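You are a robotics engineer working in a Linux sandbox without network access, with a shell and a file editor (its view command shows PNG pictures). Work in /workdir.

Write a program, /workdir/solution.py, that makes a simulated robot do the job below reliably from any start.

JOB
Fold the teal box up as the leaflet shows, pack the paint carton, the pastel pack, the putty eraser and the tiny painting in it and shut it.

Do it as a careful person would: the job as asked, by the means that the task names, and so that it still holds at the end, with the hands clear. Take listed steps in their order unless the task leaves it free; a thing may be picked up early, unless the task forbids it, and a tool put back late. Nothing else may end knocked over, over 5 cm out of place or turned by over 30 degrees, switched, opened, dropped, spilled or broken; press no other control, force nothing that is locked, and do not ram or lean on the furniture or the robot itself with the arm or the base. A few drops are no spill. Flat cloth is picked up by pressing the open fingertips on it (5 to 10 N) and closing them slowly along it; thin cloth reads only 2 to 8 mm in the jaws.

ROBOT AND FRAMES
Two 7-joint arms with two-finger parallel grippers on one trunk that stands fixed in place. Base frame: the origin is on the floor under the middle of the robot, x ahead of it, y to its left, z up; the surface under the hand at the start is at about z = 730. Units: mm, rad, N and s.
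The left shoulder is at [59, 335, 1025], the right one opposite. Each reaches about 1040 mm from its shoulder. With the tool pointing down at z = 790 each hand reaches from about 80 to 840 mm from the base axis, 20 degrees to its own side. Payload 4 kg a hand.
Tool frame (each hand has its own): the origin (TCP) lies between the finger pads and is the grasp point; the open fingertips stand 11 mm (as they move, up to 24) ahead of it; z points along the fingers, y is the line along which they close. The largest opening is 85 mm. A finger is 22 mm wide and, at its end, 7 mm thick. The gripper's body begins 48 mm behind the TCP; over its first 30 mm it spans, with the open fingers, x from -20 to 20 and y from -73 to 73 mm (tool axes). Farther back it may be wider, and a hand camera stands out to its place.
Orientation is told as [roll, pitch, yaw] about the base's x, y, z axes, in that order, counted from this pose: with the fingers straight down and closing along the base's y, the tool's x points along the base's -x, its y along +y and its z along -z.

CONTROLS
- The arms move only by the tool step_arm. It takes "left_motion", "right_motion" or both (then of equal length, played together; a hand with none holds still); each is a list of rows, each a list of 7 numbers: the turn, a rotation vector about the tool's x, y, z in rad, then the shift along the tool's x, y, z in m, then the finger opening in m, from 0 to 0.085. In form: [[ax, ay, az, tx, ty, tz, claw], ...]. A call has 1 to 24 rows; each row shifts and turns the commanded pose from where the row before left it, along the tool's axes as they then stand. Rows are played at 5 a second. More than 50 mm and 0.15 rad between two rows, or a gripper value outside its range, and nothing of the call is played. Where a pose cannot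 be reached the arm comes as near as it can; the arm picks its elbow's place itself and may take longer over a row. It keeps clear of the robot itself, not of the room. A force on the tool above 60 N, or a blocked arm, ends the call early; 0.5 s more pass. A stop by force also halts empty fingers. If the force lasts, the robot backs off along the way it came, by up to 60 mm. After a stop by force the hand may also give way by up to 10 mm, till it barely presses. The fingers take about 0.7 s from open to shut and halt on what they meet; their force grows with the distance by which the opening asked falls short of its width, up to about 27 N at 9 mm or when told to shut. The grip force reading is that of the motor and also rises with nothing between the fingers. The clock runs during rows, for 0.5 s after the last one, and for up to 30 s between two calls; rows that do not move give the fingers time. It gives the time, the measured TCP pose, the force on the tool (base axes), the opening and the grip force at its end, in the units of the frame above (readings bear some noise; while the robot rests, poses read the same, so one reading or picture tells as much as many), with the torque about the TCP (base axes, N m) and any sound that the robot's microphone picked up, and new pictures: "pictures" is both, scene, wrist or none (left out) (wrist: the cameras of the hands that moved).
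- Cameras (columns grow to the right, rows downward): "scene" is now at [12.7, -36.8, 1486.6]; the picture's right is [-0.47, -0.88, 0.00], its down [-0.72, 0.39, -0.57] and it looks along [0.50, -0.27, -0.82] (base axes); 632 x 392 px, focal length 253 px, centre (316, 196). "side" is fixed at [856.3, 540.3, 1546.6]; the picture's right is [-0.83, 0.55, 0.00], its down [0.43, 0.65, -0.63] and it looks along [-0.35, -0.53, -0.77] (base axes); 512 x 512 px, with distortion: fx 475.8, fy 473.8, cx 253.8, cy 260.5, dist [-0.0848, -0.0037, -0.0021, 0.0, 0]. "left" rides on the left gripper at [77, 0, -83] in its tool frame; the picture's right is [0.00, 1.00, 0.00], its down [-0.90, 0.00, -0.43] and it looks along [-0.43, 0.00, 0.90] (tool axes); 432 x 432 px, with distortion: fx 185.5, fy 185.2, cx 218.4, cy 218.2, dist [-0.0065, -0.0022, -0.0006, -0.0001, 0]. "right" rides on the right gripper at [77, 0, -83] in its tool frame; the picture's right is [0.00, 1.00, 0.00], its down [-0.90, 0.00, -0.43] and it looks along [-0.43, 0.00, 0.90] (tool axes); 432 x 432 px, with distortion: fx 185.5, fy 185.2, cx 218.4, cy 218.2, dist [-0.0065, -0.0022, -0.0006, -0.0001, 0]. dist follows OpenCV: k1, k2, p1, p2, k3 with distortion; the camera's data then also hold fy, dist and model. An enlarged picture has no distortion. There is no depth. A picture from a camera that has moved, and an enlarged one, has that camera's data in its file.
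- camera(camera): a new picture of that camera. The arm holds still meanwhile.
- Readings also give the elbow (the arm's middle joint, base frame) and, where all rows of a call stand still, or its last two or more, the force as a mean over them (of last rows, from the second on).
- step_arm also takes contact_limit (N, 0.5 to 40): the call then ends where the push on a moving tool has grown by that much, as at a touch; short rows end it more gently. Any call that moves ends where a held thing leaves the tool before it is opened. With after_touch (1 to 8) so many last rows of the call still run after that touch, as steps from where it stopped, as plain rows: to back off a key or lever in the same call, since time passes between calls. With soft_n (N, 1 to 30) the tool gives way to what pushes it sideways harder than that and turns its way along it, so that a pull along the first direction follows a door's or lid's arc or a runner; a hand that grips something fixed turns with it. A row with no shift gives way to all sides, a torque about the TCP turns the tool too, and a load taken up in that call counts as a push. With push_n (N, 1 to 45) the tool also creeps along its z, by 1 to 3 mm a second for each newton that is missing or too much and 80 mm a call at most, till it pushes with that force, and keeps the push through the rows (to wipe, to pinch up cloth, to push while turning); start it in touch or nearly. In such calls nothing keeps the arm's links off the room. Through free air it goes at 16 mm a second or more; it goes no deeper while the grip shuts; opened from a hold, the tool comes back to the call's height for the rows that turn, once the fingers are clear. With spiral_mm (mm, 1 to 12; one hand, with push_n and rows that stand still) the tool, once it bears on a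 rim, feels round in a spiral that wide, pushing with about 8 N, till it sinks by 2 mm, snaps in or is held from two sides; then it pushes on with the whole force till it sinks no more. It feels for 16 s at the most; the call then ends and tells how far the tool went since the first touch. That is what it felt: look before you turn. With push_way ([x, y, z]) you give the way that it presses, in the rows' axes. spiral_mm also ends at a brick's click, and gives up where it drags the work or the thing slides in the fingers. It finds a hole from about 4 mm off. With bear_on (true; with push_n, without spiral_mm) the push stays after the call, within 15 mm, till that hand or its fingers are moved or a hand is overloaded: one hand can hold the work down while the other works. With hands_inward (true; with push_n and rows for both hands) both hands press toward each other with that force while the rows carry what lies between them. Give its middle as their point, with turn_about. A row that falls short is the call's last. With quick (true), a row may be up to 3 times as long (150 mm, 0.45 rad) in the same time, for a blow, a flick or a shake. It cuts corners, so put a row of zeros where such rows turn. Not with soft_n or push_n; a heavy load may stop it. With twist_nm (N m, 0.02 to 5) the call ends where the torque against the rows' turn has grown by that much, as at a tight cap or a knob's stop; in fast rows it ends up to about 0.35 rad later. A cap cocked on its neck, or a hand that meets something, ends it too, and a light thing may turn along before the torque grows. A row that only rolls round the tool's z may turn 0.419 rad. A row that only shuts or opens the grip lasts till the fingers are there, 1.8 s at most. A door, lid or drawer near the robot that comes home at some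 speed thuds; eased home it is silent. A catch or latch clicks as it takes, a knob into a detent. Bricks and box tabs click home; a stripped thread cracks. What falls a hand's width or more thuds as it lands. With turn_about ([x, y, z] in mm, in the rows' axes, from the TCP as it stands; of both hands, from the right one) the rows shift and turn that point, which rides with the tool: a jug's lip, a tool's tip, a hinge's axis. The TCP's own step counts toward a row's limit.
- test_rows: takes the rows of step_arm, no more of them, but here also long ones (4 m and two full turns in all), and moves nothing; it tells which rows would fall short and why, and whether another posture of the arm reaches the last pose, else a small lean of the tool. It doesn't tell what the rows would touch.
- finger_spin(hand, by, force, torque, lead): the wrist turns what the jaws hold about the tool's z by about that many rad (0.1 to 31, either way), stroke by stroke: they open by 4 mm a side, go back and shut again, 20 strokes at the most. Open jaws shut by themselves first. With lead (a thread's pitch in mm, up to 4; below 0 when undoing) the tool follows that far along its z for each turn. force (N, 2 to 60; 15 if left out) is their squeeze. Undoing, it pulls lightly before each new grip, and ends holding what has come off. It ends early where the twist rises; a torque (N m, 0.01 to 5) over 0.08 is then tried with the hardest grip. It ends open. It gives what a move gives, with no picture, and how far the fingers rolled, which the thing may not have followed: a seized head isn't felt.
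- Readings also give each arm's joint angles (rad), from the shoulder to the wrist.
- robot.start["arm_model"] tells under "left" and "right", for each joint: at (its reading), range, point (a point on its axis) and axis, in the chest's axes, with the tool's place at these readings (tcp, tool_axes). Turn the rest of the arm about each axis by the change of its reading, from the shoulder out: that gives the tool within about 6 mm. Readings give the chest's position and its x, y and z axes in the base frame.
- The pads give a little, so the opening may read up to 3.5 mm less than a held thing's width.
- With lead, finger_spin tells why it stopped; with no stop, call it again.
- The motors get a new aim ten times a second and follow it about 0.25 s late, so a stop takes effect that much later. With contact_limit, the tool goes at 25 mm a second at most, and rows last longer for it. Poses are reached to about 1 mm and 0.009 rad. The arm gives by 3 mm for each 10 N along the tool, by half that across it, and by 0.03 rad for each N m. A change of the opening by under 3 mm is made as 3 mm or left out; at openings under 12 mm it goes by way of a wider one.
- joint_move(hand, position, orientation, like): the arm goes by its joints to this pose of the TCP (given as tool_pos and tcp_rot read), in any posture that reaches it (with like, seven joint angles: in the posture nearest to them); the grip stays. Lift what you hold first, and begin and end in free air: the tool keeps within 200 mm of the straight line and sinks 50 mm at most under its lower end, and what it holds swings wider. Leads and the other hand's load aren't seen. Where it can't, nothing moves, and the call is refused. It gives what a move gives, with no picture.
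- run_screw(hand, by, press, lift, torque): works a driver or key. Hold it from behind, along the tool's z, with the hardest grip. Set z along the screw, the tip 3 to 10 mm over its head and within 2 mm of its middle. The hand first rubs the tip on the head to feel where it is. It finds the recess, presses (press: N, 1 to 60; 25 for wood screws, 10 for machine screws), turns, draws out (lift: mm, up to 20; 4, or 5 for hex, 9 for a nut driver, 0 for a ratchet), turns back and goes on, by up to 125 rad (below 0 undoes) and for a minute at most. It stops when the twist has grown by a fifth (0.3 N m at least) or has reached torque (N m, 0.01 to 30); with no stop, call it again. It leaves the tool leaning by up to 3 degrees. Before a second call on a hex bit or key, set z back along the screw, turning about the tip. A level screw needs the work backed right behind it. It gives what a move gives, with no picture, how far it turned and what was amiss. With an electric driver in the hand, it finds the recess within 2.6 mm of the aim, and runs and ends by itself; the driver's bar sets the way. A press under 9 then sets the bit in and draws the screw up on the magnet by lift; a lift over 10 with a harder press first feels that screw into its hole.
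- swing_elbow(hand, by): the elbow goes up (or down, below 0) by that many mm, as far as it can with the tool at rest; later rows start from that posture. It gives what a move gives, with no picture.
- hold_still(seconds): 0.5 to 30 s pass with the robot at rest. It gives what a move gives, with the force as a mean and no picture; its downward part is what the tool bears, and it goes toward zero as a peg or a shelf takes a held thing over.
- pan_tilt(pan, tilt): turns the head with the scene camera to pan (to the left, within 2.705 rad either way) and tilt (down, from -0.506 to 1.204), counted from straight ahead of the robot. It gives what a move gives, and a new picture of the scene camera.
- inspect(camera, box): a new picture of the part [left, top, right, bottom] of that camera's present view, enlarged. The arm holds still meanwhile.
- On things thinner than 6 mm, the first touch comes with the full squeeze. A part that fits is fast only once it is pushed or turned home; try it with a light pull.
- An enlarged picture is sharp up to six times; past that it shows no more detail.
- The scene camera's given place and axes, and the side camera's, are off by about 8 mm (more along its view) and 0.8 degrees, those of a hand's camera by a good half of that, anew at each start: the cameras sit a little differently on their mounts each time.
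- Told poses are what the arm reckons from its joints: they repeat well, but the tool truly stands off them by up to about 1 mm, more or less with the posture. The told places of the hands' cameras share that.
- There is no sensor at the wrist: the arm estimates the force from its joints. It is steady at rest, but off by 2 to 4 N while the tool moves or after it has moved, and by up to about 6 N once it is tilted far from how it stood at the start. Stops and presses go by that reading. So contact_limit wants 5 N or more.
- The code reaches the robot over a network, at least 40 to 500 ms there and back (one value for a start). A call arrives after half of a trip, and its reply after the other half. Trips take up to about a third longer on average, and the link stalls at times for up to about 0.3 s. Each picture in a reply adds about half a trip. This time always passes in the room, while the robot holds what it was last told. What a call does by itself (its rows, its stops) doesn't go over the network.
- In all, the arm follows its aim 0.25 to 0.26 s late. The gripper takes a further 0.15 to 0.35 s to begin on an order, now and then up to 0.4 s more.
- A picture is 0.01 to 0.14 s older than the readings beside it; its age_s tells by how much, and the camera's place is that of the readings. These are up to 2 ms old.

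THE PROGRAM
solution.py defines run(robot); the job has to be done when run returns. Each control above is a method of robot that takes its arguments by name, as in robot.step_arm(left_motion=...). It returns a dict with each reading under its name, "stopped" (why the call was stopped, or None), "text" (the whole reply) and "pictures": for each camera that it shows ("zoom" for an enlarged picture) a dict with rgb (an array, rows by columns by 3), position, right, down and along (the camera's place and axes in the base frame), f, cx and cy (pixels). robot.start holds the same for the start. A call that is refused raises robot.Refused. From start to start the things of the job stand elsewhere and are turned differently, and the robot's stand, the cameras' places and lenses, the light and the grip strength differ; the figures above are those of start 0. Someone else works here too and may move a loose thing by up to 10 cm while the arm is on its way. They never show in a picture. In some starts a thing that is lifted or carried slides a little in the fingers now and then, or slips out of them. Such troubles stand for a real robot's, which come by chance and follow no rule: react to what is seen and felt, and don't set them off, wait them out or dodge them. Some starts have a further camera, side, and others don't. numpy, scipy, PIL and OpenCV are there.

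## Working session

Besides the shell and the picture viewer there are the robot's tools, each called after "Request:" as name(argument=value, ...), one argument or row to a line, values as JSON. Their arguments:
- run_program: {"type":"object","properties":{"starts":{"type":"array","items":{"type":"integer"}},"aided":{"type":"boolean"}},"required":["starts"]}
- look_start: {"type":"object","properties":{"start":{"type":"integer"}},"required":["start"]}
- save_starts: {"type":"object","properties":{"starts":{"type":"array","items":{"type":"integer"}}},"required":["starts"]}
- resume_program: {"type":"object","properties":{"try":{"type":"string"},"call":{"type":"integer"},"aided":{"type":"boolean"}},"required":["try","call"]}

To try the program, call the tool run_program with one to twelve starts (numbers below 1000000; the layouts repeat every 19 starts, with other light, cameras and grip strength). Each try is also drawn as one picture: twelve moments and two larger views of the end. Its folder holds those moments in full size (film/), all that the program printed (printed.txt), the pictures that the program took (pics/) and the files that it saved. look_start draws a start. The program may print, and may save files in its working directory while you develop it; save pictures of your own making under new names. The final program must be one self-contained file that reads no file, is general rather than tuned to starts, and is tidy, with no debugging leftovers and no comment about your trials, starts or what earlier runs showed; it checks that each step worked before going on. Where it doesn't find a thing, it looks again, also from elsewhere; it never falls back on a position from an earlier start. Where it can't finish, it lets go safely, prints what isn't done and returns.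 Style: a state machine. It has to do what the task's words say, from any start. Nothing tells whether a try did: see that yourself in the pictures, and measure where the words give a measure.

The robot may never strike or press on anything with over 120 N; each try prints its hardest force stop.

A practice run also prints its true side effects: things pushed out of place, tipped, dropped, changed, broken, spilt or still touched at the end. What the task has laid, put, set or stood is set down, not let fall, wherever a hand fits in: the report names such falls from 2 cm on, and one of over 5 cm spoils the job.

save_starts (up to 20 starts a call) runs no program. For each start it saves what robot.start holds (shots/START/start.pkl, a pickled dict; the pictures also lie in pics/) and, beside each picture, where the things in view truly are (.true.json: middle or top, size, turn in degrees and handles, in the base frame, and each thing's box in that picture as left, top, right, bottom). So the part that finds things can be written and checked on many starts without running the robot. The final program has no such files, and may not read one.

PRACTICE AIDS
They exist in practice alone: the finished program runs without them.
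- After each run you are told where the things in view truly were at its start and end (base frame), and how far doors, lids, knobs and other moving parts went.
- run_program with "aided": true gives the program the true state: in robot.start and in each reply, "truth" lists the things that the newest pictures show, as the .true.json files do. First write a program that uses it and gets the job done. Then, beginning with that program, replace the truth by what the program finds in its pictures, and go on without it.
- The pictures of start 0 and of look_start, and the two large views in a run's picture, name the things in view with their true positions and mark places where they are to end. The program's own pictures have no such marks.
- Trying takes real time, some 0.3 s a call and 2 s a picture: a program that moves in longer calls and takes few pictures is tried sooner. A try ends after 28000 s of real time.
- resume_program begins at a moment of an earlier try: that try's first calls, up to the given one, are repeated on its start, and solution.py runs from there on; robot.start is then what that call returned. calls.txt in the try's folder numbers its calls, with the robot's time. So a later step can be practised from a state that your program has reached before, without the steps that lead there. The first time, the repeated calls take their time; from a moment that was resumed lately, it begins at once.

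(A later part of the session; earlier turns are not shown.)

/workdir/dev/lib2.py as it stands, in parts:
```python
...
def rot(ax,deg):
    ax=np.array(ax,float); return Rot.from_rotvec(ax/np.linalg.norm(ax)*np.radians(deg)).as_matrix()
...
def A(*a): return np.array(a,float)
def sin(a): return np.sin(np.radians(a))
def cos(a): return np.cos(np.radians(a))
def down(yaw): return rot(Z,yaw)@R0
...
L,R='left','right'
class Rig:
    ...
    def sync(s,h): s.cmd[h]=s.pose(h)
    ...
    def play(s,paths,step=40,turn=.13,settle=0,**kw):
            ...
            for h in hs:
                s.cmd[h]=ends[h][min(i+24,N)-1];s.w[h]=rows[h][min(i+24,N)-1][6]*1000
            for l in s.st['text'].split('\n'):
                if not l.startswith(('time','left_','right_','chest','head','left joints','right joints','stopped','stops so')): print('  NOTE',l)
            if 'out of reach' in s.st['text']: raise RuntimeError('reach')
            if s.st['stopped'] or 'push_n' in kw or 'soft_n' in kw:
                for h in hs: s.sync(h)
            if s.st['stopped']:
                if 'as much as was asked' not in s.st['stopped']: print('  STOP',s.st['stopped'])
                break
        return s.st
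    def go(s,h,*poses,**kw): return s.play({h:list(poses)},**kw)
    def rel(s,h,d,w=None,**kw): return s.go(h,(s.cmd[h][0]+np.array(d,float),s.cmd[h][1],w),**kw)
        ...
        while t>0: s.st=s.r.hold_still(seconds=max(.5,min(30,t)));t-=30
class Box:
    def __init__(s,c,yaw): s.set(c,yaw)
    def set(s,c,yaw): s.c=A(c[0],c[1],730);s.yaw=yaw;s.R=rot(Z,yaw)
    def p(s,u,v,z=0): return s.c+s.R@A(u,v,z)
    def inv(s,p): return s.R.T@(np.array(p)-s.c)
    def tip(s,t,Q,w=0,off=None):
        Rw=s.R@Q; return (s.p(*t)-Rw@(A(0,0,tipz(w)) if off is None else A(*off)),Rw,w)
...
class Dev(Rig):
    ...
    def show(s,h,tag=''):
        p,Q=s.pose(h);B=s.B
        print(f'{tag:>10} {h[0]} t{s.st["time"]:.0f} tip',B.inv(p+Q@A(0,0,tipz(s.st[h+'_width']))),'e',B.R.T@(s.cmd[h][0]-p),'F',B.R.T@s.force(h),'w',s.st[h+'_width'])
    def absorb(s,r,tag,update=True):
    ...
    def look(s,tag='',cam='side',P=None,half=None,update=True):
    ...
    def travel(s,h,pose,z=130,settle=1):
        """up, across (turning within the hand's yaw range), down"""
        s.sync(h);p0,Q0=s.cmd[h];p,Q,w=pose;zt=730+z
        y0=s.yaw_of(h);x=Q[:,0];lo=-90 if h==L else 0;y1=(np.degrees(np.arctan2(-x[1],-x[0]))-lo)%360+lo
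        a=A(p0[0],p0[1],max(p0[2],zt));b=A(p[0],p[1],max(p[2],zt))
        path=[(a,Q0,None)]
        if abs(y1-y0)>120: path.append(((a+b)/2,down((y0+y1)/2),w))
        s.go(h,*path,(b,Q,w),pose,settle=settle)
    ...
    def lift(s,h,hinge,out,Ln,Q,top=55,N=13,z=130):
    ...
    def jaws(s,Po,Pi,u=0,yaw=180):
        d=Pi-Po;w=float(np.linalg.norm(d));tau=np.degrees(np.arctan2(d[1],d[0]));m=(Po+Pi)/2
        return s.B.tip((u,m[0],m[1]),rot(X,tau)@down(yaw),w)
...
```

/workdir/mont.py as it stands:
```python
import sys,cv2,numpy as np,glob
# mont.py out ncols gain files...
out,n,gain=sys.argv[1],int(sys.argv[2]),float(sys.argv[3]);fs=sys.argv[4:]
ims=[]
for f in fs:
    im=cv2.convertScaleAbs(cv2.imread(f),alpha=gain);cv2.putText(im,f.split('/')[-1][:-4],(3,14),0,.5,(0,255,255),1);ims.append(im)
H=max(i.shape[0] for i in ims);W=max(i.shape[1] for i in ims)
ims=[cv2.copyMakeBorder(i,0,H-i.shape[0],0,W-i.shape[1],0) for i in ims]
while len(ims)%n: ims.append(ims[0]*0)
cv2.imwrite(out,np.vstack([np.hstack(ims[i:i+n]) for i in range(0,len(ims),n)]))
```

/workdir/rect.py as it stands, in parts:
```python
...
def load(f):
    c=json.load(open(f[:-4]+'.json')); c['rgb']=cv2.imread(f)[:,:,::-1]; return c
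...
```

Request:
resume_program(
  try="016_start0",
  call=67,
  aided=true,
)

```text
start 0: the program ran to its end; ended at 242 s after 34 calls; force stops 0; side effects: set box is still touched; picture: runs/017_start0/film.png
truly, at the start (base frame, mm): teal box middle [501.0, 105.0, 731.0], turned -13.0 degrees; paint carton middle [368.0, -324.0, 740.0], turned 117.0 degrees; teal box inside top [501.0, 107.0, 733.0], turned -13.0 degrees; pastel pack middle [537.0, -263.0, 739.0], turned 101.0 degrees; putty eraser middle [642.0, -262.0, 738.0], turned -108.0 degrees; tiny painting middle [593.0, -140.0, 738.0], turned -158.0 degrees; teal box back wall middle [524.0, 208.0, 731.0], turned to -0.0 degrees (shut 90.0, open 0.0); teal box right back ear middle [646.0, 181.0, 731.0], turned to 0.0 degrees (shut 90.0, open 0.0); teal box left back ear middle [401.0, 235.0, 731.0], turned to 0.0 degrees (shut 90.0, open 0.0); teal box lid middle [546.0, 307.0, 731.0], turned to 0.0 degrees (shut 90.0, open 0.0); teal box right side middle [624.0, 78.0, 731.0], turned to 0.0 degrees (shut 90.0, open 0.0); teal box left side middle [378.0, 132.0, 731.0], turned to 0.0 degrees (shut 90.0, open 0.0); teal box front wall middle [478.0, 2.0, 731.0], turned to -0.0 degrees (shut 90.0, open 0.0); teal box right lid wing middle [659.0, 285.0, 731.0], turned to 0.0 degrees (shut 90.0, open 0.0); teal box left lid wing middle [434.0, 335.0, 731.0], turned to 0.0 degrees (shut 90.0, open 0.0); teal box wall top middle [472.0, -25.0, 731.0], turned to -0.0 degrees (shut 90.0, open 0.0)
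truly, at the end (base frame, mm): teal box middle [477.0, 89.0, 731.0], turned -12.0 degrees; paint carton middle [368.0, -324.0, 740.0], turned 117.0 degrees; teal box inside top [478.0, 91.0, 733.0], turned -12.0 degrees; pastel pack middle [537.0, -263.0, 739.0], turned 101.0 degrees; putty eraser middle [642.0, -262.0, 738.0], turned -108.0 degrees; tiny painting middle [593.0, -140.0, 738.0], turned -158.0 degrees; teal box back wall middle [500.0, 193.0, 731.0], turned to 0.0 degrees (shut 90.0, open 0.0); teal box left front ear middle [386.0, 26.0, 759.0], turned to 84.9 degrees (shut 90.0, open 0.0); teal box right front ear middle [537.0, -6.0, 761.0], turned to 84.0 degrees (shut 90.0, open 0.0); teal box left side middle [375.0, 111.0, 755.0], turned to 82.0 degrees (shut 90.0, open 0.0); teal box front wall middle [455.0, -14.0, 732.0], turned to 0.6 degrees (shut 90.0, open 0.0); teal box right side middle [582.0, 67.0, 755.0], turned to 77.5 degrees (shut 90.0, open 0.0); teal box right back ear middle [604.0, 170.0, 755.0], turned to -0.9 degrees (shut 90.0, open 0.0); teal box left back ear middle [393.0, 215.0, 755.0], turned to -8.7 degrees (shut 90.0, open 0.0); teal box wall top middle [449.0, -41.0, 732.0], turned to 3.5 degrees (shut 90.0, open 0.0); teal box inner wall middle [444.0, -67.0, 734.0], turned to -1.5 degrees (shut 90.0, open 0.0)
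truly, parts that move: teal box back wall turns from 90 (shut) to 0 (open) degrees: -0 at the start, -0 to 0.3 on the way, 0 at the end; teal box right back ear turns from 90 (shut) to 0 (open) degrees: 0 at the start, -6.5 to 0.1 on the way, -0.9 at the end; teal box left back ear turns from 90 (shut) to 0 (open) degrees: 0 at the start, -21.2 to 0.2 on the way, -8.7 at the end; teal box lid turns from 90 (shut) to 0 (open) degrees: 0 at the start, -0.2 to 0 on the way, -0.2 at the end; teal box right side turns from 90 (shut) to 0 (open) degrees: 0 at the start, 0 to 137.6 on the way, 77.5 at the end; teal box left side turns from 90 (shut) to 0 (open) degrees: 0 at the start, 0 to 143.7 on the way, 82 at the end; teal box front wall turns from 90 (shut) to 0 (open) degrees: -0 at the start, -0 to 0.6 on the way, 0.6 at the end; teal box right lid wing turns from 90 (shut) to 0 (open) degrees: 0 at the start, 0 to 0 on the way, 0 at the end
85 LS=82 RS=78 LB=-9 WT=3 IW=-2 RF=84
       mid t191 box [477.2  89.8] -12.3 tilt 0 LF=85 LS=82 RS=78 LB=-9 WT=3 IW=-2 RF=84
           r t204 tip [  0.7 -82.6  81.7] e [-0.7 -0.1 -0.4] F [-1.4 -0.4  0.5] w 0.0
      over t204 box [477.2  89.8] -12.3 tilt 0 LF=85 LS=82 RS=78 LB=-9 WT=3 IW=-2 RF=84
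      rest t208 box [477.6  90.2] -12.3 tilt 0 LF=85 LS=82 RS=78 LB=-9 WT=3 IW=-2 RF=84
  NOTE the right upper arm leant on something, up to 29 N
  STOP stopped in row 12 (right hand): the arm was blocked (upper arm on something outside); the commanded pose is now the measured one
       pre t212 box [477.6  90.2] -12.3 tilt 0 LF=85 LS=82 RS=78 LB=-9 WT=3 IW=-2 RF=84
  NOTE the right upper arm leant on something, up to 69 N
  NOTE hardest press of base, trunk or arm so far: 69 N
  STOP stopped in row 3 (right hand): the arm was blocked (upper arm on something outside); the commanded pose is now the measured one
           r t214 tip [   3.2 -179.3   64.5] e [0. 0. 0.] F [-0.9  1.3  1.9] w 57.6
        70 t214 box [477.6  90.2] -12.3 tilt 0 LF=85 LS=82 RS=78 LB=-9 WT=4 IW=-2 RF=84
  NOTE hardest press of base, trunk or arm so far: 69 N
  NOTE hardest press of base, trunk or arm so far: 69 N
           r t226 tip [ -0.9 -65.2  35.9] e [ 0.8  0.3 -1. ] F [-0.4  2.1  0.4] w 47.6
       100 t226 box [477.6  90.2] -12.3 tilt 0 LF=85 LS=82 RS=78 LB=-9 WT=4 IW=-2 RF=84
  NOTE hardest press of base, trunk or arm so far: 69 N
           r t229 tip [ -0.4 -67.5  27.9] e [ 0.3  0.3 -0.9] F [-1.2  1.5  0.4] w 34.8
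       130 t229 box [477.6  90.2] -12.3 tilt 0 LF=85 LS=82 RS=78 LB=-9 WT=4 IW=-2 RF=84
  NOTE hardest press of base, trunk or arm so far: 69 N
           r t233 tip [ -1.1 -73.7  22.8] e [ 1.   0.5 -1.5] F [ 0.2  0.8 -0.1] w 19.6
       160 t233 box [477.6  90.2] -12.3 tilt 0 LF=85 LS=82 RS=78 LB=-9 WT=4 IW=-2 RF=84
  NOTE hardest press of base, trunk or arm so far: 69 N
           r t236 tip [ -1.  -79.1  20.1] e [ 0.9  0.8 -0.5] F [-1.7  0.1  1.8] w 9.6
       180 t236 box [477.6  90.2] -12.3 tilt 0 LF=85 LS=82 RS=78 LB=-9 WT=4 IW=-2 RF=84
  NOTE hardest press of base, trunk or arm so far: 69 N
           r t238 tip [ -1.  -79.1  20.3] e [ 0.9  0.8 -0.5] F [-1.6  0.1  1.9] w 0.0
     pinch t238 box [477.2  89.4] -12.1 tilt 0 LF=85 LS=82 RS=78 LB=-9 WT=4 IW=-2 RF=84
  NOTE hardest press of base, trunk or arm so far: 69 N
  NOTE hardest press of base, trunk or arm so far: 69 N
      free t242 box [477.2  89.4] -12.1 tilt 0 LF=85 LS=82 RS=78 LB=-9 WT=4 IW=-2 RF=84
```

```bash
cd /workdir && head -8 runs/017_start0/printed.txt; ls runs/017_start0 runs/017_start0/film; python3 - <<'EOF'
import pickle,numpy as np
np.set_printoptions(precision=3,suppress=True)
s=pickle.load(open('/workdir/shots/0/start.pkl','rb'))
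print([k for k in s]);print(s['arm_model']['right']);print(s['arm_model']['left'])
for i in range(19):
    s=pickle.load(open(f'/workdir/shots/{i}/start.pkl','rb'));print(i,s['chest position'],s['left_elbow'],s['right_elbow'],s['left_tool_pos'],s['right_tool_pos'],s['head pan, tilt'])
EOF
```

```text
     start t174 box [477.2  89.8] -12.3 tilt 0 LF=85 LS=82 RS=78 LB=-9 RF=84
    pushed r t182 tip [  -0.  -193.5    0. ] e [-0.1  7.7 -0.1] F [ -1.9 -11.5   4.2] w 0.0
    lifted r t185 tip [   0.8 -168.1   54.2] e [-0.8 -0.2  0. ] F [-0.1  1.   1.3] w 0.0
    lifted t188 box [477.2  89.8] -12.3 tilt 0 LF=85 LS=82 RS=78 LB=-9 WT=3 IW=-2 RF=84
       mid t191 box [477.2  89.8] -12.3 tilt 0 LF=85 LS=82 RS=78 LB=-9 WT=3 IW=-2 RF=84
           r t204 tip [  0.7 -82.6  81.7] e [-0.7 -0.1 -0.4] F [-1.4 -0.4  0.5] w 0.0
      over t204 box [477.2  89.8] -12.3 tilt 0 LF=85 LS=82 RS=78 LB=-9 WT=3 IW=-2 RF=84
      rest t208 box [477.6  90.2] -12.3 tilt 0 LF=85 LS=82 RS=78 LB=-9 WT=3 IW=-2 RF=84
runs/017_start0:
calls.txt
film
film.png
pics
printed.txt
solution.py

runs/017_start0/film:
00_0s.png
01_15s.png
02_32s.png
03_45s.png
04_69s.png
05_81s.png
06_110s.png
07_124s.png
08_156s.png
09_179s.png
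10_221s.png
11_242s.png
['stopped', 'text', 'time', 'left_tool_pos', 'left_tcp_rot', 'left_wrist_force', 'left_wrist_torque', 'left_width', 'left_gripper_force', 'left_joint angles', 'left_elbow', 'right_tool_pos', 'right_tcp_rot', 'right_wrist_force', 'right_wrist_torque', 'right_width', 'right_gripper_force', 'right_joint angles', 'right_elbow', 'chest position', 'chest axes', 'head pan, tilt', 'pictures', 'arm_model']
{'at': [0.53163, 0.50283, 0.90792, 1.55299, -0.40649, 1.28543, -2.7098], 'range': [[-3.05433, 3.05433], [-2.19911, 2.19911], [-3.05433, 3.05433], [0.03491, 2.53073], [-3.05433, 3.05433], [-2.04204, 2.04204], [-3.05433, 3.05433]], 'point': [[60.0, -330.0, -128.4], [62.7, -334.6, 0.0], [153.3, -288.7, 184.3], [242.5, -231.7, 366.3], [426.0, -309.9, 305.3], [518.4, -352.3, 275.5], [518.6, -352.2, 108.1]], 'axis': [[0.0, 0.0, 1.0], [-0.5069, 0.862, 0.0], [-0.4154, -0.2443, -0.8762], [0.2835, 0.8805, -0.3798], [-0.8716, 0.4018, 0.2809], [0.4185, 0.9082, -0.0003], [-0.0005, 0.0006, 1.0]], 'slides': [False, False, False, False, False, False, False], 'tcp': [518.7, -352.3, -34.0], 'tool_axes': [[-1.0, 0.0, -0.0005], [0.0, 1.0, -0.0006], [0.0005, -0.0006, -1.0]]}
{'at': [-0.24382, 0.67649, -1.06081, 1.40918, 0.58835, 1.39399, 2.31832], 'range': [[-3.05433, 3.05433], [-2.19911, 2.19911], [-3.05433, 3.05433], [0.03491, 2.53073], [-3.05433, 3.05433], [-2.04204, 2.04204], [-3.05433, 3.05433]], 'point': [[60.0, 330.0, -128.4], [58.7, 335.2, 0.0], [185.0, 373.2, 164.1], [309.3, 400.9, 331.6], [445.6, 246.6, 298.3], [516.5, 170.1, 279.7], [516.3, 170.0, 112.2]], 'axis': [[0.0, 0.0, -1.0], [-0.2414, 0.9704, 0.0], [0.6075, 0.1511, 0.7798], [0.5426, 0.6381, -0.5464], [0.6703, -0.7209, -0.1762], [0.7323, 0.681, -0.0001], [-0.0003, 0.0001, -1.0]], 'slides': [False, False, False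, False, False, False, False], 'tcp': [516.2, 170.0, -29.8], 'tool_axes': [[-1.0, -0.0016, 0.0003], [-0.0016, 1.0, 0.0001], [-0.0003, 0.0001, -1.0]]}
0 [-0.1, -0.0, 1024.6] [309.0, 400.9, 1355.9] [243.1, -231.9, 1390.9] [516.2, 170.2, 994.9] [518.9, -352.4, 991.0] [-0.492, 0.963]
1 [-0.1, -0.2, 1024.8] [220.1, 336.1, 1414.0] [273.1, -434.0, 1373.0] [443.8, 119.1, 1058.9] [547.9, -305.4, 982.8] [-0.045, 0.906]
2 [0.0, -0.1, 1024.8] [303.0, 221.0, 1349.9] [216.9, -260.1, 1409.2] [543.0, 19.2, 1066.9] [468.1, -444.8, 1056.1] [-0.456, 1.072]
3 [0.1, -0.1, 1024.8] [171.0, 191.8, 1406.0] [190.2, -273.1, 1421.0] [375.9, -12.2, 972.9] [461.3, -424.5, 1060.2] [-0.29, 1.014]
4 [0.2, 0.0, 1024.8] [231.9, 203.1, 1387.0] [264.1, -168.0, 1355.2] [459.5, 11.9, 972.9] [501.8, -362.8, 979.7] [-0.168, 1.004]
5 [0.0, 0.1, 1024.9] [178.1, 219.0, 1413.0] [226.1, -253.0, 1404.2] [375.8, 0.1, 994.0] [489.6, -391.9, 992.5] [-0.192, 0.88]
6 [0.1, 0.1, 1024.6] [239.8, 265.1, 1398.8] [221.7, -217.9, 1397.3] [456.6, 58.8, 991.8] [503.0, -357.5, 1058.4] [-0.04, 1.084]
7 [-0.1, -0.1, 1024.8] [177.9, 185.9, 1402.0] [218.9, -310.9, 1414.2] [373.1, -46.3, 1009.3] [466.3, -494.2, 1040.1] [-0.534, 1.012]
8 [0.0, -0.0, 1024.6] [201.0, 206.1, 1401.1] [282.0, -287.0, 1380.1] [375.6, -21.9, 962.7] [527.1, -480.1, 1025.9] [-0.607, 1.065]
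9 [-0.2, -0.1, 1024.7] [302.0, 297.0, 1368.0] [114.1, -95.0, 1370.2] [532.8, 107.2, 962.1] [335.1, -315.8, 1015.9] [-0.335, 1.042]
10 [0.2, 0.1, 1024.8] [174.3, 230.9, 1418.0] [102.2, -113.9, 1383.9] [376.8, 0.0, 1041.9] [321.2, -329.4, 1007.4] [-0.531, 0.965]
11 [0.1, -0.1, 1024.6] [180.9, 236.1, 1417.1] [214.8, -289.9, 1414.0] [376.0, 9.8, 1009.5] [455.7, -440.2, 969.7] [-0.372, 1.023]
12 [-0.0, -0.0, 1024.9] [306.2, 285.0, 1363.1] [272.1, -169.0, 1350.9] [536.7, 88.5, 968.9] [515.5, -356.8, 977.6] [-0.037, 1.033]
13 [0.0, 0.1, 1024.9] [205.1, 255.0, 1413.0] [208.1, -210.0, 1400.0] [376.3, 11.4, 1000.8] [423.7, -429.5, 1025.5] [-0.738, 0.918]
14 [0.0, -0.1, 1024.7] [241.1, 271.0, 1399.9] [233.1, -220.0, 1391.9] [455.5, 63.8, 989.4] [498.2, -376.3, 1017.9] [-0.325, 0.869]
15 [-0.1, -0.1, 1024.8] [234.0, 259.9, 1401.0] [299.1, -232.1, 1356.9] [456.7, 52.3, 1013.8] [574.0, -371.6, 988.3] [-0.387, 0.969]
16 [0.0, -0.1, 1024.9] [296.9, 274.9, 1368.1] [95.8, -114.8, 1385.1] [537.9, 73.6, 1049.9] [328.1, -322.6, 1027.8] [-0.154, 0.951]
17 [0.1, -0.1, 1024.9] [215.1, 265.9, 1410.9] [236.0, -246.0, 1398.1] [454.7, 65.5, 1072.1] [495.5, -384.6, 978.1] [-0.133, 0.941]
18 [0.1, 0.2, 1024.8] [193.8, 274.9, 1420.0] [306.0, -336.8, 1365.9] [374.6, 33.3, 1020.7] [544.0, -519.5, 962.3] [-0.361, 0.993]
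```

View /workdir/runs/017_start0/film.png

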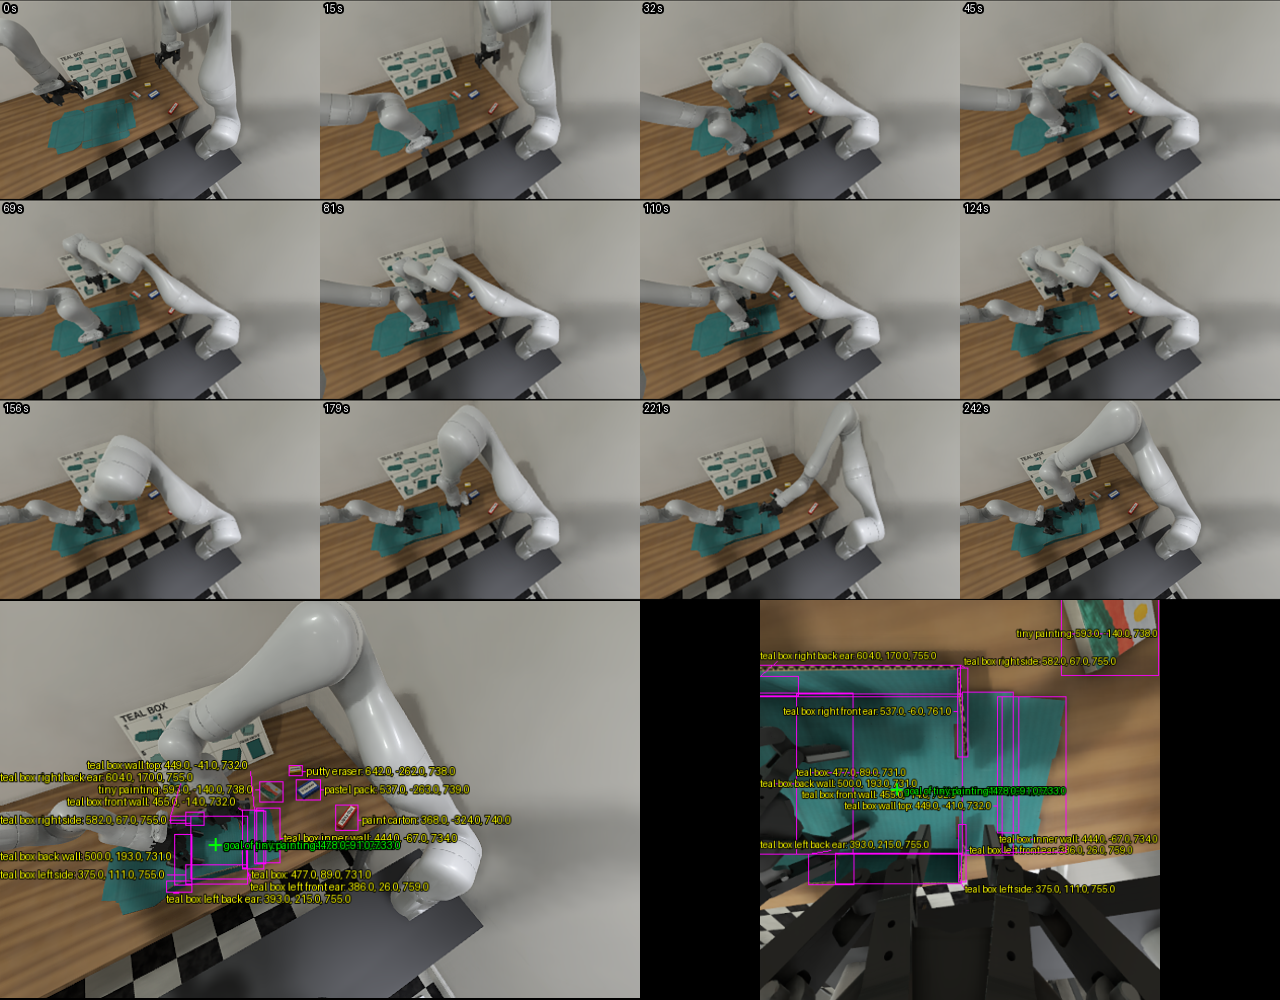

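```bash
cd /workdir
python3 - <<'EOF'
s=open('/workdir/dev/lib2.py').read()
s=s.replace("""'w',s.st[h+'_width'])""","""'w',s.st[h+'_width'],'el',np.array(s.st[h+'_elbow']).astype(int))""")
s=s.replace("if 'as much as was asked' not in s.st['stopped']: print('  STOP',s.st['stopped'])","if 'as much as was asked' not in s.st['stopped']: raise RuntimeError(s.st['stopped'])")
open('/workdir/dev/lib2.py','w').write(s)
EOF
cat > dev/e8.py <<'EOF'
dr=lambda a:A(-cos(a),sin(a))
def chain(F,T,r):
    return A(-81.6,1.5)+48.1*dr(F)+6.8*dr(F+T/2)+r*dr(F+T)+1.5*dr(F+T-90)
def run(robot):
    g=Dev(robot);B=g.B;g.look('start')
    g.lift(R,(0,-133),(0,-1),51,down(180),top=60,z=100);g.look('lifted',update=False)
    tau=35;c=A(cos(tau),sin(tau));P=[]
    for F,T,w,t in[(0,8,0,9),(0,20,0,9),(10,24,0,9),(25,28,0,8),(35,30,0,7),(45,32,20,7),(65,38,42,7),(80,45,42,7),(90,55,42,6),(90,70,42,0)]:
        Pi=chain(F,T,47.5)-18*dr(max(F+T,90-tau))-t*c;Pi[1]=max(Pi[1],5)
        P.append(g.jaws(Pi-c*max(w,1e-3),Pi))
    p,Q,w=P[0]
    g.go(R,(p+B.R@A(0,-25,10),Q,0),(p+B.R@A(0,-15,0),Q,0),settle=1);g.show(R)
    for i in range(0,10,2):
        g.go(R,*P[i:i+2],step=6,settle=1);g.show(R);g.look('st%d'%i,update=False)
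    r=30
    for Ts in([80,90,100],[110,120,130],[140,150,160],[170,180]):
        g.go(R,*[g.jaws(A(-83.1,np.interp(T,[70,100,180],[42,36,49.6-r])),chain(90,T,r)) for T in Ts],step=3,turn=.04,settle=2);g.show(R);g.look(str(Ts[-1]),update=False,P=(0,-70,30),half=45)
    g.rel(R,[0,0,0],w=0,settle=4);g.show(R);g.look('pinch',P=(0,-70,30),half=45)
    g.rel(R,[0,0,0],w=40,settle=2);g.rel(R,[0,0,70]);g.look('free',P=(0,-70,30),half=45)
EOF
cat dev/lib2.py dev/e8.py > solution.py
```

```text
(no output)
```

Request:
resume_program(
  try="016_start0",
  call=67,
  aided=true,
)

```text
start 0: the program crashed; ended at 193 s after 11 calls; force stops 0; side effects: set box is still touched; picture: runs/018_start0/film.png
truly, at the start (base frame, mm): teal box middle [501.0, 105.0, 731.0], turned -13.0 degrees; paint carton middle [368.0, -324.0, 740.0], turned 117.0 degrees; teal box inside top [501.0, 107.0, 733.0], turned -13.0 degrees; pastel pack middle [537.0, -263.0, 739.0], turned 101.0 degrees; putty eraser middle [642.0, -262.0, 738.0], turned -108.0 degrees; tiny painting middle [593.0, -140.0, 738.0], turned -158.0 degrees; teal box back wall middle [524.0, 208.0, 731.0], turned to -0.0 degrees (shut 90.0, open 0.0); teal box right back ear middle [646.0, 181.0, 731.0], turned to 0.0 degrees (shut 90.0, open 0.0); teal box left back ear middle [401.0, 235.0, 731.0], turned to 0.0 degrees (shut 90.0, open 0.0); teal box lid middle [546.0, 307.0, 731.0], turned to 0.0 degrees (shut 90.0, open 0.0); teal box right side middle [624.0, 78.0, 731.0], turned to 0.0 degrees (shut 90.0, open 0.0); teal box left side middle [378.0, 132.0, 731.0], turned to 0.0 degrees (shut 90.0, open 0.0); teal box front wall middle [478.0, 2.0, 731.0], turned to -0.0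 degrees (shut 90.0, open 0.0); teal box right lid wing middle [659.0, 285.0, 731.0], turned to 0.0 degrees (shut 90.0, open 0.0); teal box left lid wing middle [434.0, 335.0, 731.0], turned to 0.0 degrees (shut 90.0, open 0.0); teal box wall top middle [472.0, -25.0, 731.0], turned to -0.0 degrees (shut 90.0, open 0.0)
truly, at the end (base frame, mm): teal box middle [478.0, 90.0, 731.0], turned -12.0 degrees; paint carton middle [368.0, -324.0, 740.0], turned 117.0 degrees; teal box inside top [478.0, 92.0, 733.0], turned -12.0 degrees; pastel pack middle [537.0, -263.0, 739.0], turned 101.0 degrees; putty eraser middle [642.0, -262.0, 738.0], turned -108.0 degrees; tiny painting middle [593.0, -140.0, 738.0], turned -158.0 degrees; teal box back wall middle [500.0, 194.0, 732.0], turned to 0.1 degrees (shut 90.0, open 0.0); teal box inner wall middle [444.0, -64.0, 741.0], turned to 17.0 degrees (shut 90.0, open 0.0); teal box wall top middle [450.0, -40.0, 732.0], turned to 4.3 degrees (shut 90.0, open 0.0); teal box left side middle [375.0, 113.0, 755.0], turned to 82.1 degrees (shut 90.0, open 0.0); teal box front wall middle [456.0, -13.0, 732.0], turned to 0.0 degrees (shut 90.0, open 0.0); teal box right side middle [582.0, 68.0, 755.0], turned to 77.5 degrees (shut 90.0, open 0.0); teal box right back ear middle [605.0, 171.0, 755.0], turned to -1.0 degrees (shut 90.0, open 0.0); teal box left back ear middle [393.0, 216.0, 755.0], turned to -8.8 degrees (shut 90.0, open 0.0); teal box left front ear middle [387.0, 28.0, 759.0], turned to 84.9 degrees (shut 90.0, open 0.0); teal box right front ear middle [537.0, -5.0, 761.0], turned to 84.1 degrees (shut 90.0, open 0.0)
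truly, parts that move: teal box back wall turns from 90 (shut) to 0 (open) degrees: -0 at the start, -0 to 0.2 on the way, 0.1 at the end; teal box right back ear turns from 90 (shut) to 0 (open) degrees: 0 at the start, -1 to 0 on the way, -1 at the end; teal box left back ear turns from 90 (shut) to 0 (open) degrees: 0 at the start, -8.8 to 0 on the way, -8.8 at the end; teal box lid turns from 90 (shut) to 0 (open) degrees: 0 at the start, 0 to 0 on the way, 0 at the end; teal box right side turns from 90 (shut) to 0 (open) degrees: 0 at the start, 0 to 77.5 on the way, 77.5 at the end; teal box left side turns from 90 (shut) to 0 (open) degrees: 0 at the start, 0 to 82.1 on the way, 82.1 at the end; teal box front wall turns from 90 (shut) to 0 (open) degrees: -0 at the start, -0.2 to 0.1 on the way, 0 at the end; teal box right lid wing turns from 90 (shut) to 0 (open) degrees: 0 at the start, 0 to 0 on the way, 0 at the end
     start t174 box [477.2  89.8] -12.3 tilt 0 LF=85 LS=82 RS=78 LB=-9 RF=84
    pushed r t185 tip [   0.2 -187.3   -0.4] e [-0.4  8.   0.4] F [ -1.6 -12.5   5.5] w 0.0 el [ 308 -183 1331]
    lifted r t188 tip [   0.8 -163.5   40.5] e [-0.9  5.8 -3.3] F [ -3.4 -10.6  11.4] w 0.0 el [ 288 -185 1348]
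    lifted t191 box [477.2  89.8] -12.3 tilt 0 LF=85 LS=82 RS=78 LB=-9 WT=4 IW=17 RF=84
  NOTE the right upper arm leant on something, up to 43 N
Traceback (most recent call last):
  File "solution.py", line 188, in run
    g.go(R,(p+B.R@A(0,-25,10),Q,0),(p+B.R@A(0,-15,0),Q,0),settle=1);g.show(R)
    ~~~~^^^^^^^^^^^^^^^^^^^^^^^^^^^^^^^^^^^^^^^^^^^^^^^^^^^^^^^^^^^
  File "solution.py", line 55, in go
    def go(s,h,*poses,**kw): return s.play({h:list(poses)},**kw)
                                    ~~~~~~^^^^^^^^^^^^^^^^^^^^^^
  File "solution.py", line 52, in play
    if 'as much as was asked' not in s.st['stopped']: raise RuntimeError(s.st['stopped'])
                                                      ^^^^^^^^^^^^^^^^^^^^^^^^^^^^^^^^^^^
RuntimeError: stopped in row 7 (right hand): the arm was blocked (upper arm on something outside); the commanded pose is now the measured one
```

```bash
cd /workdir && cat > dev/e9.py <<'EOF'
def run(robot):
    g=Dev(robot);B=g.B;B.set((470,90),0)
    np.set_printoptions(precision=2)
    def st(h,t): print(t,np.array(g.st[h+'_joint angles']),np.array(g.st[h+'_elbow']).astype(int))
    g.go(L,B.tip((0,300,200),down(0)))
    st(R,'start')
    for yaw in (90,180):
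      g.go(R,B.tip((0,-190,100),down(yaw)));st(R,f'yaw{yaw}')
      try:
        for tau in (10,20,30,20,10,0,-15,0):
          g.go(R,B.tip((0,-190,100),rot(X,tau)@down(yaw)));st(R,f' tau{tau}')
      except RuntimeError as e: print(e);g.sync(R)
    g.go(R,B.tip((0,-190,100),rot(X,20)@down(180)));st(R,'20')
    g.st=robot.swing_elbow(hand=R,by=100);st(R,'swing');print(g.st['text'][:300].split('\n')[0:2])
    g.rel(R,[0,0,0],settle=5);st(R,'still')
    g.rel(R,[0,0,10]);st(R,'up')
    for tau in (30,40):
          g.go(R,B.tip((0,-190,100),rot(X,tau)@down(180)));st(R,f' tau{tau}')
EOF
cat dev/lib2.py dev/e9.py > solution.py
```

```text
(no output)
```

Request:
run_program(
  starts=[5],
)

```text
start 5: the program ran to its end; ended at 37 s after 25 calls; force stops 0; side effects: none; picture: runs/019_start5/film.png
truly, at the start (base frame, mm): teal box middle [590.0, -10.0, 731.0], turned -4.0 degrees; paint carton middle [646.0, -318.0, 740.0], turned 36.0 degrees; teal box inside top [590.0, -9.0, 733.0], turned -4.0 degrees; pastel pack middle [550.0, -450.0, 739.0], turned 19.0 degrees; putty eraser middle [789.0, -275.0, 738.0], turned 154.0 degrees; tiny painting middle [781.0, -464.0, 738.0], turned -92.0 degrees; teal box left side middle [465.0, -2.0, 731.0], turned to 0.0 degrees (shut 90.0, open 0.0); teal box left front ear middle [458.0, -109.0, 731.0], turned to -0.0 degrees (shut 90.0, open 0.0); teal box left back ear middle [471.0, 103.0, 731.0], turned to 0.0 degrees (shut 90.0, open 0.0); teal box left lid wing middle [488.0, 206.0, 731.0], turned to 0.0 degrees (shut 90.0, open 0.0); teal box front wall middle [583.0, -116.0, 731.0], turned to -0.0 degrees (shut 90.0, open 0.0); teal box inner wall middle [580.0, -170.0, 731.0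], turned to 0.0 degrees (shut 90.0, open 0.0); teal box back wall middle [597.0, 95.0, 731.0], turned to -0.0 degrees (shut 90.0, open 0.0); teal box wall top middle [581.0, -143.0, 731.0], turned to -0.0 degrees (shut 90.0, open 0.0); teal box lid middle [603.0, 196.0, 731.0], turned to 0.0 degrees (shut 90.0, open 0.0); teal box right side middle [715.0, -18.0, 731.0], turned to 0.0 degrees (shut 90.0, open 0.0)
truly, at the end (base frame, mm): teal box middle [590.0, -10.0, 731.0], turned -4.0 degrees; paint carton middle [646.0, -318.0, 740.0], turned 36.0 degrees; teal box inside top [590.0, -9.0, 733.0], turned -4.0 degrees; pastel pack middle [550.0, -450.0, 739.0], turned 19.0 degrees; putty eraser middle [789.0, -275.0, 738.0], turned 154.0 degrees; tiny painting middle [781.0, -464.0, 738.0], turned -92.0 degrees; teal box left front ear middle [458.0, -109.0, 731.0], turned to -0.0 degrees (shut 90.0, open 0.0); teal box left side middle [465.0, -2.0, 731.0], turned to 0.0 degrees (shut 90.0, open 0.0); teal box front wall middle [583.0, -116.0, 731.0], turned to -0.0 degrees (shut 90.0, open 0.0); teal box wall top middle [581.0, -143.0, 731.0], turned to -0.0 degrees (shut 90.0, open 0.0); teal box inner wall middle [580.0, -170.0, 731.0], turned to 0.0 degrees (shut 90.0, open 0.0); teal box left back ear middle [471.0, 103.0, 731.0], turned to 0.0 degrees (shut 90.0, open 0.0); teal box right front ear middle [708.0, -126.0, 731.0], turned to -0.0 degrees (shut 90.0, open 0.0); teal box back wall middle [597.0, 95.0, 731.0], turned to -0.0 degrees (shut 90.0, open 0.0); teal box lid flap middle [609.0, 291.0, 731.0], turned to 0.0 degrees (shut 90.0, open 0.0); teal box right side middle [715.0, -18.0, 731.0], turned to 0.0 degrees (shut 90.0, open 0.0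)
truly, parts that move: teal box left side turns from 90 (shut) to 0 (open) degrees: 0 at the start, 0 to 0 on the way, 0 at the end; teal box left front ear turns from 90 (shut) to 0 (open) degrees: -0 at the start, -0 to -0 on the way, -0 at the end; teal box left back ear turns from 90 (shut) to 0 (open) degrees: 0 at the start, 0 to 0 on the way, 0 at the end; teal box left lid wing turns from 90 (shut) to 0 (open) degrees: 0 at the start, 0 to 0 on the way, 0 at the end; teal box front wall turns from 90 (shut) to 0 (open) degrees: -0 at the start, -0 to -0 on the way, -0 at the end; teal box inner wall turns from 90 (shut) to 0 (open) degrees: 0 at the start, 0 to 0 on the way, 0 at the end; teal box back wall turns from 90 (shut) to 0 (open) degrees: -0 at the start, -0 to -0 on the way, -0 at the end; teal box wall top turns from 90 (shut) to 0 (open) degrees: -0 at the start, -0 to -0 on the way, -0 at the end
start [ 0.47  0.44  0.91  1.63 -0.36  1.25 -2.63] [ 226 -253 1404]
yaw90 [ 0.76  0.61  0.37  1.72 -0.28  0.87 -1.83] [ 241 -167 1368]
 tau10 [ 0.57  0.56  0.26  1.81 -0.44  0.76 -1.62] [ 252 -212 1379]
 tau20 [ 0.35  0.56  0.11  1.88 -0.63  0.71 -1.35] [ 270 -258 1382]
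 tau30 [ 0.13  0.59 -0.03  1.94 -0.83  0.71 -1.06] [ 293 -306 1375]
 tau20 [ 0.34  0.56  0.1   1.89 -0.63  0.71 -1.34] [ 271 -260 1382]
 tau10 [ 0.57  0.56  0.25  1.81 -0.43  0.77 -1.62] [ 253 -212 1380]
 tau0 [ 0.75  0.61  0.37  1.72 -0.28  0.86 -1.84] [ 241 -168 1369]
 tau-15 [ 0.94  0.73  0.49  1.55 -0.11  1.06 -2.06] [ 231 -104 1336]
 tau0 [ 0.76  0.61  0.37  1.71 -0.27  0.87 -1.84] [ 241 -166 1368]
yaw180 [ 0.47  0.6  -0.05  1.7   0.04  0.85 -0.54] [ 274 -227 1372]
 tau10 [ 0.27  0.57 -0.18  1.8  -0.1   0.7  -0.34] [ 278 -274 1379]
 tau20 [ 0.04  0.59 -0.34  1.87 -0.25  0.61 -0.11] [ 290 -326 1376]
 tau30 [-0.21  0.66 -0.52  1.93 -0.39  0.55  0.12] [ 309 -389 1358]
 tau20 [ 0.04  0.58 -0.33  1.87 -0.26  0.62 -0.11] [ 291 -325 1376]
 tau10 [ 0.28  0.57 -0.17  1.8  -0.11  0.71 -0.34] [ 278 -273 1379]
 tau0 [ 0.48  0.6  -0.04  1.71  0.03  0.84 -0.54] [ 271 -225 1372]
 tau-15 [ 0.7   0.7   0.08  1.54  0.18  1.06 -0.74] [ 271 -159 1347]
 tau0 [ 0.48  0.6  -0.04  1.7   0.03  0.84 -0.54] [ 271 -223 1372]
20 [ 0.04  0.59 -0.33  1.87 -0.27  0.62 -0.1 ] [ 291 -324 1376]
swing [ 0.22  0.56 -0.08  1.87 -0.49  0.67  0.1 ] [ 279 -287 1380]
['time: 31.5', 'left_tool_pos: [470.9, 389.4, 954.1]']
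still [ 0.21  0.56 -0.08  1.87 -0.49  0.67  0.1 ] [ 279 -287 1380]
up [ 0.22  0.54 -0.07  1.87 -0.48  0.69  0.08] [ 273 -287 1385]
 tau30 [-0.02  0.61 -0.24  1.93 -0.67  0.63  0.37] [ 298 -339 1370]
 tau40 [-0.24  0.7  -0.4   1.97 -0.82  0.63  0.63] [ 320 -399 1348]
```

```bash
cd /workdir
python3 - <<'EOF'
s=open('/workdir/dev/lib2.py').read()
s=s.replace("class Box:","""    def posture(s,h,like):
        s.st=s.r.joint_move(hand=h,position=list(s.st[h+'_tool_pos']),orientation=list(s.st[h+'_tcp_rot']),like=like);s.sync(h)
class Box:""",1)
open('/workdir/dev/lib2.py','w').write(s)
s=open('/workdir/dev/e8.py').read()
s=s.replace("    g.lift(R,","    g.travel(R,B.tip((0,-190,100),down(180)));g.posture(R,[0.92,0.65,0.6,1.7,-0.55,1.0,-0.04]);g.show(R)\n    g.lift(R,").replace("tau=35","tau=30").replace("[42,36,49.6-r]","[45,37,49.6-r]")
open('/workdir/dev/e8.py','w').write(s)
EOF
cat dev/lib2.py dev/e8.py > solution.py
```

```text
(no output)
```

Request:
resume_program(
  try="016_start0",
  call=67,
  aided=true,
)

```text
start 0: the program crashed; ended at 223 s after 31 calls; force stops 0; side effects: set box is still touched; set box front is still touched; set box inner is still touched; picture: runs/020_start0/film.png
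truly, at the start (base frame, mm): teal box middle [501.0, 105.0, 731.0], turned -13.0 degrees; paint carton middle [368.0, -324.0, 740.0], turned 117.0 degrees; teal box inside top [501.0, 107.0, 733.0], turned -13.0 degrees; pastel pack middle [537.0, -263.0, 739.0], turned 101.0 degrees; putty eraser middle [642.0, -262.0, 738.0], turned -108.0 degrees; tiny painting middle [593.0, -140.0, 738.0], turned -158.0 degrees; teal box back wall middle [524.0, 208.0, 731.0], turned to -0.0 degrees (shut 90.0, open 0.0); teal box right back ear middle [646.0, 181.0, 731.0], turned to 0.0 degrees (shut 90.0, open 0.0); teal box left back ear middle [401.0, 235.0, 731.0], turned to 0.0 degrees (shut 90.0, open 0.0); teal box lid middle [546.0, 307.0, 731.0], turned to 0.0 degrees (shut 90.0, open 0.0); teal box right side middle [624.0, 78.0, 731.0], turned to 0.0 degrees (shut 90.0, open 0.0); teal box left side middle [378.0, 132.0, 731.0], turned to 0.0 degrees (shut 90.0, open 0.0); teal box front wall middle [478.0, 2.0, 731.0], turned to -0.0 degrees (shut 90.0, open 0.0); teal box right lid wing middle [659.0, 285.0, 731.0], turned to 0.0 degrees (shut 90.0, open 0.0); teal box left lid wing middle [434.0, 335.0, 731.0], turned to 0.0 degrees (shut 90.0, open 0.0); teal box wall top middle [472.0, -25.0, 731.0], turned to -0.0 degrees (shut 90.0, open 0.0)
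truly, at the end (base frame, mm): teal box middle [478.0, 91.0, 731.0], turned -12.0 degrees; paint carton middle [368.0, -324.0, 740.0], turned 117.0 degrees; teal box inside top [478.0, 93.0, 733.0], turned -12.0 degrees; pastel pack middle [537.0, -263.0, 739.0], turned 101.0 degrees; putty eraser middle [642.0, -262.0, 738.0], turned -108.0 degrees; tiny painting middle [593.0, -140.0, 738.0], turned -158.0 degrees; teal box wall top middle [462.0, 14.0, 782.0], turned to 35.7 degrees (shut 90.0, open 0.0); teal box inner wall middle [463.0, 23.0, 763.0], turned to 125.4 degrees (shut 90.0, open 0.0); teal box front wall middle [461.0, 11.0, 756.0], turned to 90.5 degrees (shut 90.0, open 0.0); teal box back wall middle [500.0, 194.0, 731.0], turned to 0.3 degrees (shut 90.0, open 0.0); teal box left front ear middle [390.0, 30.0, 757.0], turned to 89.9 degrees (shut 90.0, open 0.0); teal box right front ear middle [534.0, -1.0, 757.0], turned to 89.9 degrees (shut 90.0, open 0.0); teal box left side middle [378.0, 113.0, 756.0], turned to 87.0 degrees (shut 90.0, open 0.0); teal box right side middle [579.0, 69.0, 756.0], turned to 87.1 degrees (shut 90.0, open 0.0); teal box right back ear middle [601.0, 172.0, 755.0], turned to -1.0 degrees (shut 90.0, open 0.0); teal box left back ear middle [396.0, 216.0, 755.0], turned to -8.7 degrees (shut 90.0, open 0.0)
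truly, parts that move: teal box back wall turns from 90 (shut) to 0 (open) degrees: -0 at the start, -0 to 0.3 on the way, 0.3 at the end; teal box right back ear turns from 90 (shut) to 0 (open) degrees: 0 at the start, -1 to 0 on the way, -1 at the end; teal box left back ear turns from 90 (shut) to 0 (open) degrees: 0 at the start, -8.8 to 0 on the way, -8.7 at the end; teal box lid turns from 90 (shut) to 0 (open) degrees: 0 at the start, 0 to 0 on the way, 0 at the end; teal box right side turns from 90 (shut) to 0 (open) degrees: 0 at the start, 0 to 87.1 on the way, 87.1 at the end; teal box left side turns from 90 (shut) to 0 (open) degrees: 0 at the start, 0 to 87 on the way, 87 at the end; teal box front wall turns from 90 (shut) to 0 (open) degrees: -0 at the start, -0.2 to 93.2 on the way, 90.5 at the end; teal box right lid wing turns from 90 (shut) to 0 (open) degrees: 0 at the start, 0 to 0 on the way, 0 at the end
2.7] e [-0.8  0.8  0.8] F [-0.  -1.8  0.8] w 0.0 el [ 307 -257 1357]
       st2 t205 box [477.2  89.8] -12.3 tilt 0 LF=85 LS=82 RS=78 LB=-9 FW=12 WT=12 IW=43 RF=84
           r t207 tip [   0.5 -141.3   61.6] e [-0.5 -0.5 -0.3] F [ 0.5 -2.4 -0.5] w 19.6 el [ 290 -247 1368]
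       st4 t207 box [477.2  89.8] -12.3 tilt 0 LF=85 LS=82 RS=78 LB=-9 FW=34 WT=13 IW=44 RF=84
           r t210 tip [  0.4 -96.4  68.8] e [-0.4 -0.6 -2.3] F [ 0.2 -1.7  3.4] w 42.0 el [ 286 -222 1363]
       st6 t210 box [477.2  89.8] -12.3 tilt 0 LF=86 LS=82 RS=78 LB=-9 FW=72 WT=13 IW=44 RF=85
           r t212 tip [  0.2 -68.   58.8] e [-0.1 -0.6 -2.6] F [-0.3 -2.7  5.1] w 42.0 el [ 293 -204 1351]
       st8 t212 box [477.2  89.8] -12.3 tilt 0 LF=108 LS=82 RS=77 LB=-9 FW=93 WT=16 IW=46 RF=102
           r t215 tip [  0.6 -61.8  51.1] e [-0.5 -2.9 -7.3] F [-1.3  0.6 12. ] w 40.4 el [ 260 -142 1343]
       100 t215 box [477.2  89.8] -12.3 tilt 0 LF=114 LS=82 RS=78 LB=-9 FW=93 WT=22 IW=61 RF=104
           r t218 tip [  0.6 -62.3  50.5] e [ -0.5  -4.4 -17.6] F [-4.4 -2.3 28.8] w 35.2 el [ 230  -83 1320]
       130 t218 box [477.2  89.8] -12.3 tilt 0 LF=109 LS=82 RS=80 LB=-9 FW=92 WT=17 IW=76 RF=103
           r t221 tip [  0.6 -64.1  50.1] e [ -0.6  -8.4 -25.9] F [-6.5 -0.6 43.3] w 30.0 el [ 221  -48 1292]
       160 t221 box [477.2  89.8] -12.3 tilt 0 LF=105 LS=83 RS=82 LB=-9 FW=92 WT=15 IW=86 RF=102
Traceback (most recent call last):
  File "solution.py", line 196, in run
    g.go(R,*[g.jaws(A(-83.1,np.interp(T,[70,100,180],[45,37,49.6-r])),chain(90,T,r)) for T in Ts],step=3,turn=.04,settle=2);g.show(R);g.look(str(Ts[-1]),update=False,P=(0,-70,30),half=45)
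    ~~~~^^^^^^^^^^^^^^^^^^^^^^^^^^^^^^^^^^^^^^^^^^^^^^^^^^^^^^^^^^^^^^^^^^^^^^^^^^^^^^^^^^^^^^^^^^^^^^^^^^^^^^^^^^^^^^^^^^^
  File "solution.py", line 55, in go
    def go(s,h,*poses,**kw): return s.play({h:list(poses)},**kw)
                                    ~~~~~~^^^^^^^^^^^^^^^^^^^^^^
  File "solution.py", line 52, in play
    if 'as much as was asked' not in s.st['stopped']: raise RuntimeError(s.st['stopped'])
                                                      ^^^^^^^^^^^^^^^^^^^^^^^^^^^^^^^^^^^
RuntimeError: stopped in row 5 (right hand): the held thing left the tool; the commanded pose is now the measured one
```

```bash
cd /workdir && head -12 runs/020_start0/printed.txt | cut -c1-140; ls runs/020_start0/pics | tail -5; python3 mont.py pics/m.png 3 1.6 $(ls runs/020_start0/pics/*zoom.png | tail -3)
```

```text
     start t174 box [477.2  89.8] -12.3 tilt 0 LF=85 LS=82 RS=78 LB=-9 RF=84
           r t181 tip [  -0.3 -190.1   99.5] e [0. 0. 0.] F [-1.5  1.7  0.1] w 0.0 el [ 186 -102 1355]
    pushed r t190 tip [   0.3 -186.5    0. ] e [-0.4  8.6 -0.3] F [ -0.4 -13.9   3.7] w 0.0 el [ 235  -65 1299]
    lifted r t194 tip [   0.6 -161.8   40.8] e [-0.8  5.2 -4.3] F [ -3.5 -11.4  13. ] w 0.0 el [ 215  -67 1315]
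    lifted t197 box [477.2  89.8] -12.3 tilt 0 LF=85 LS=82 RS=78 LB=-9 WT=2 IW=21 RF=84
           r t200 tip [  -0.4 -196.7    4.2] e [ 0.2 -1.   0.7] F [0.1 1.9 1.2] w 0.0 el [ 340 -272 1331]
           r t202 tip [   0.7 -183.9    4.9] e [-0.7  3.5  0.1] F [-1.  -5.4  4.3] w 0.0 el [ 340 -266 1331]
       st0 t202 box [477.2  89.8] -12.3 tilt 0 LF=85 LS=82 RS=78 LB=-9 WT=1 IW=21 RF=84
           r t205 tip [   0.7 -159.    42.7] e [-0.8  0.8  0.8] F [-0.  -1.8  0.8] w 0.0 el [ 307 -257 1357]
       st2 t205 box [477.2  89.8] -12.3 tilt 0 LF=85 LS=82 RS=78 LB=-9 FW=12 WT=12 IW=43 RF=84
           r t207 tip [   0.5 -141.3   61.6] e [-0.5 -0.5 -0.3] F [ 0.5 -2.4 -0.5] w 19.6 el [ 290 -247 1368]
       st4 t207 box [477.2  89.8] -12.3 tilt 0 LF=85 LS=82 RS=78 LB=-9 FW=34 WT=13 IW=44 RF=84
119_zoom.png
122_zoom.json
122_zoom.png
124_zoom.json
124_zoom.png
```

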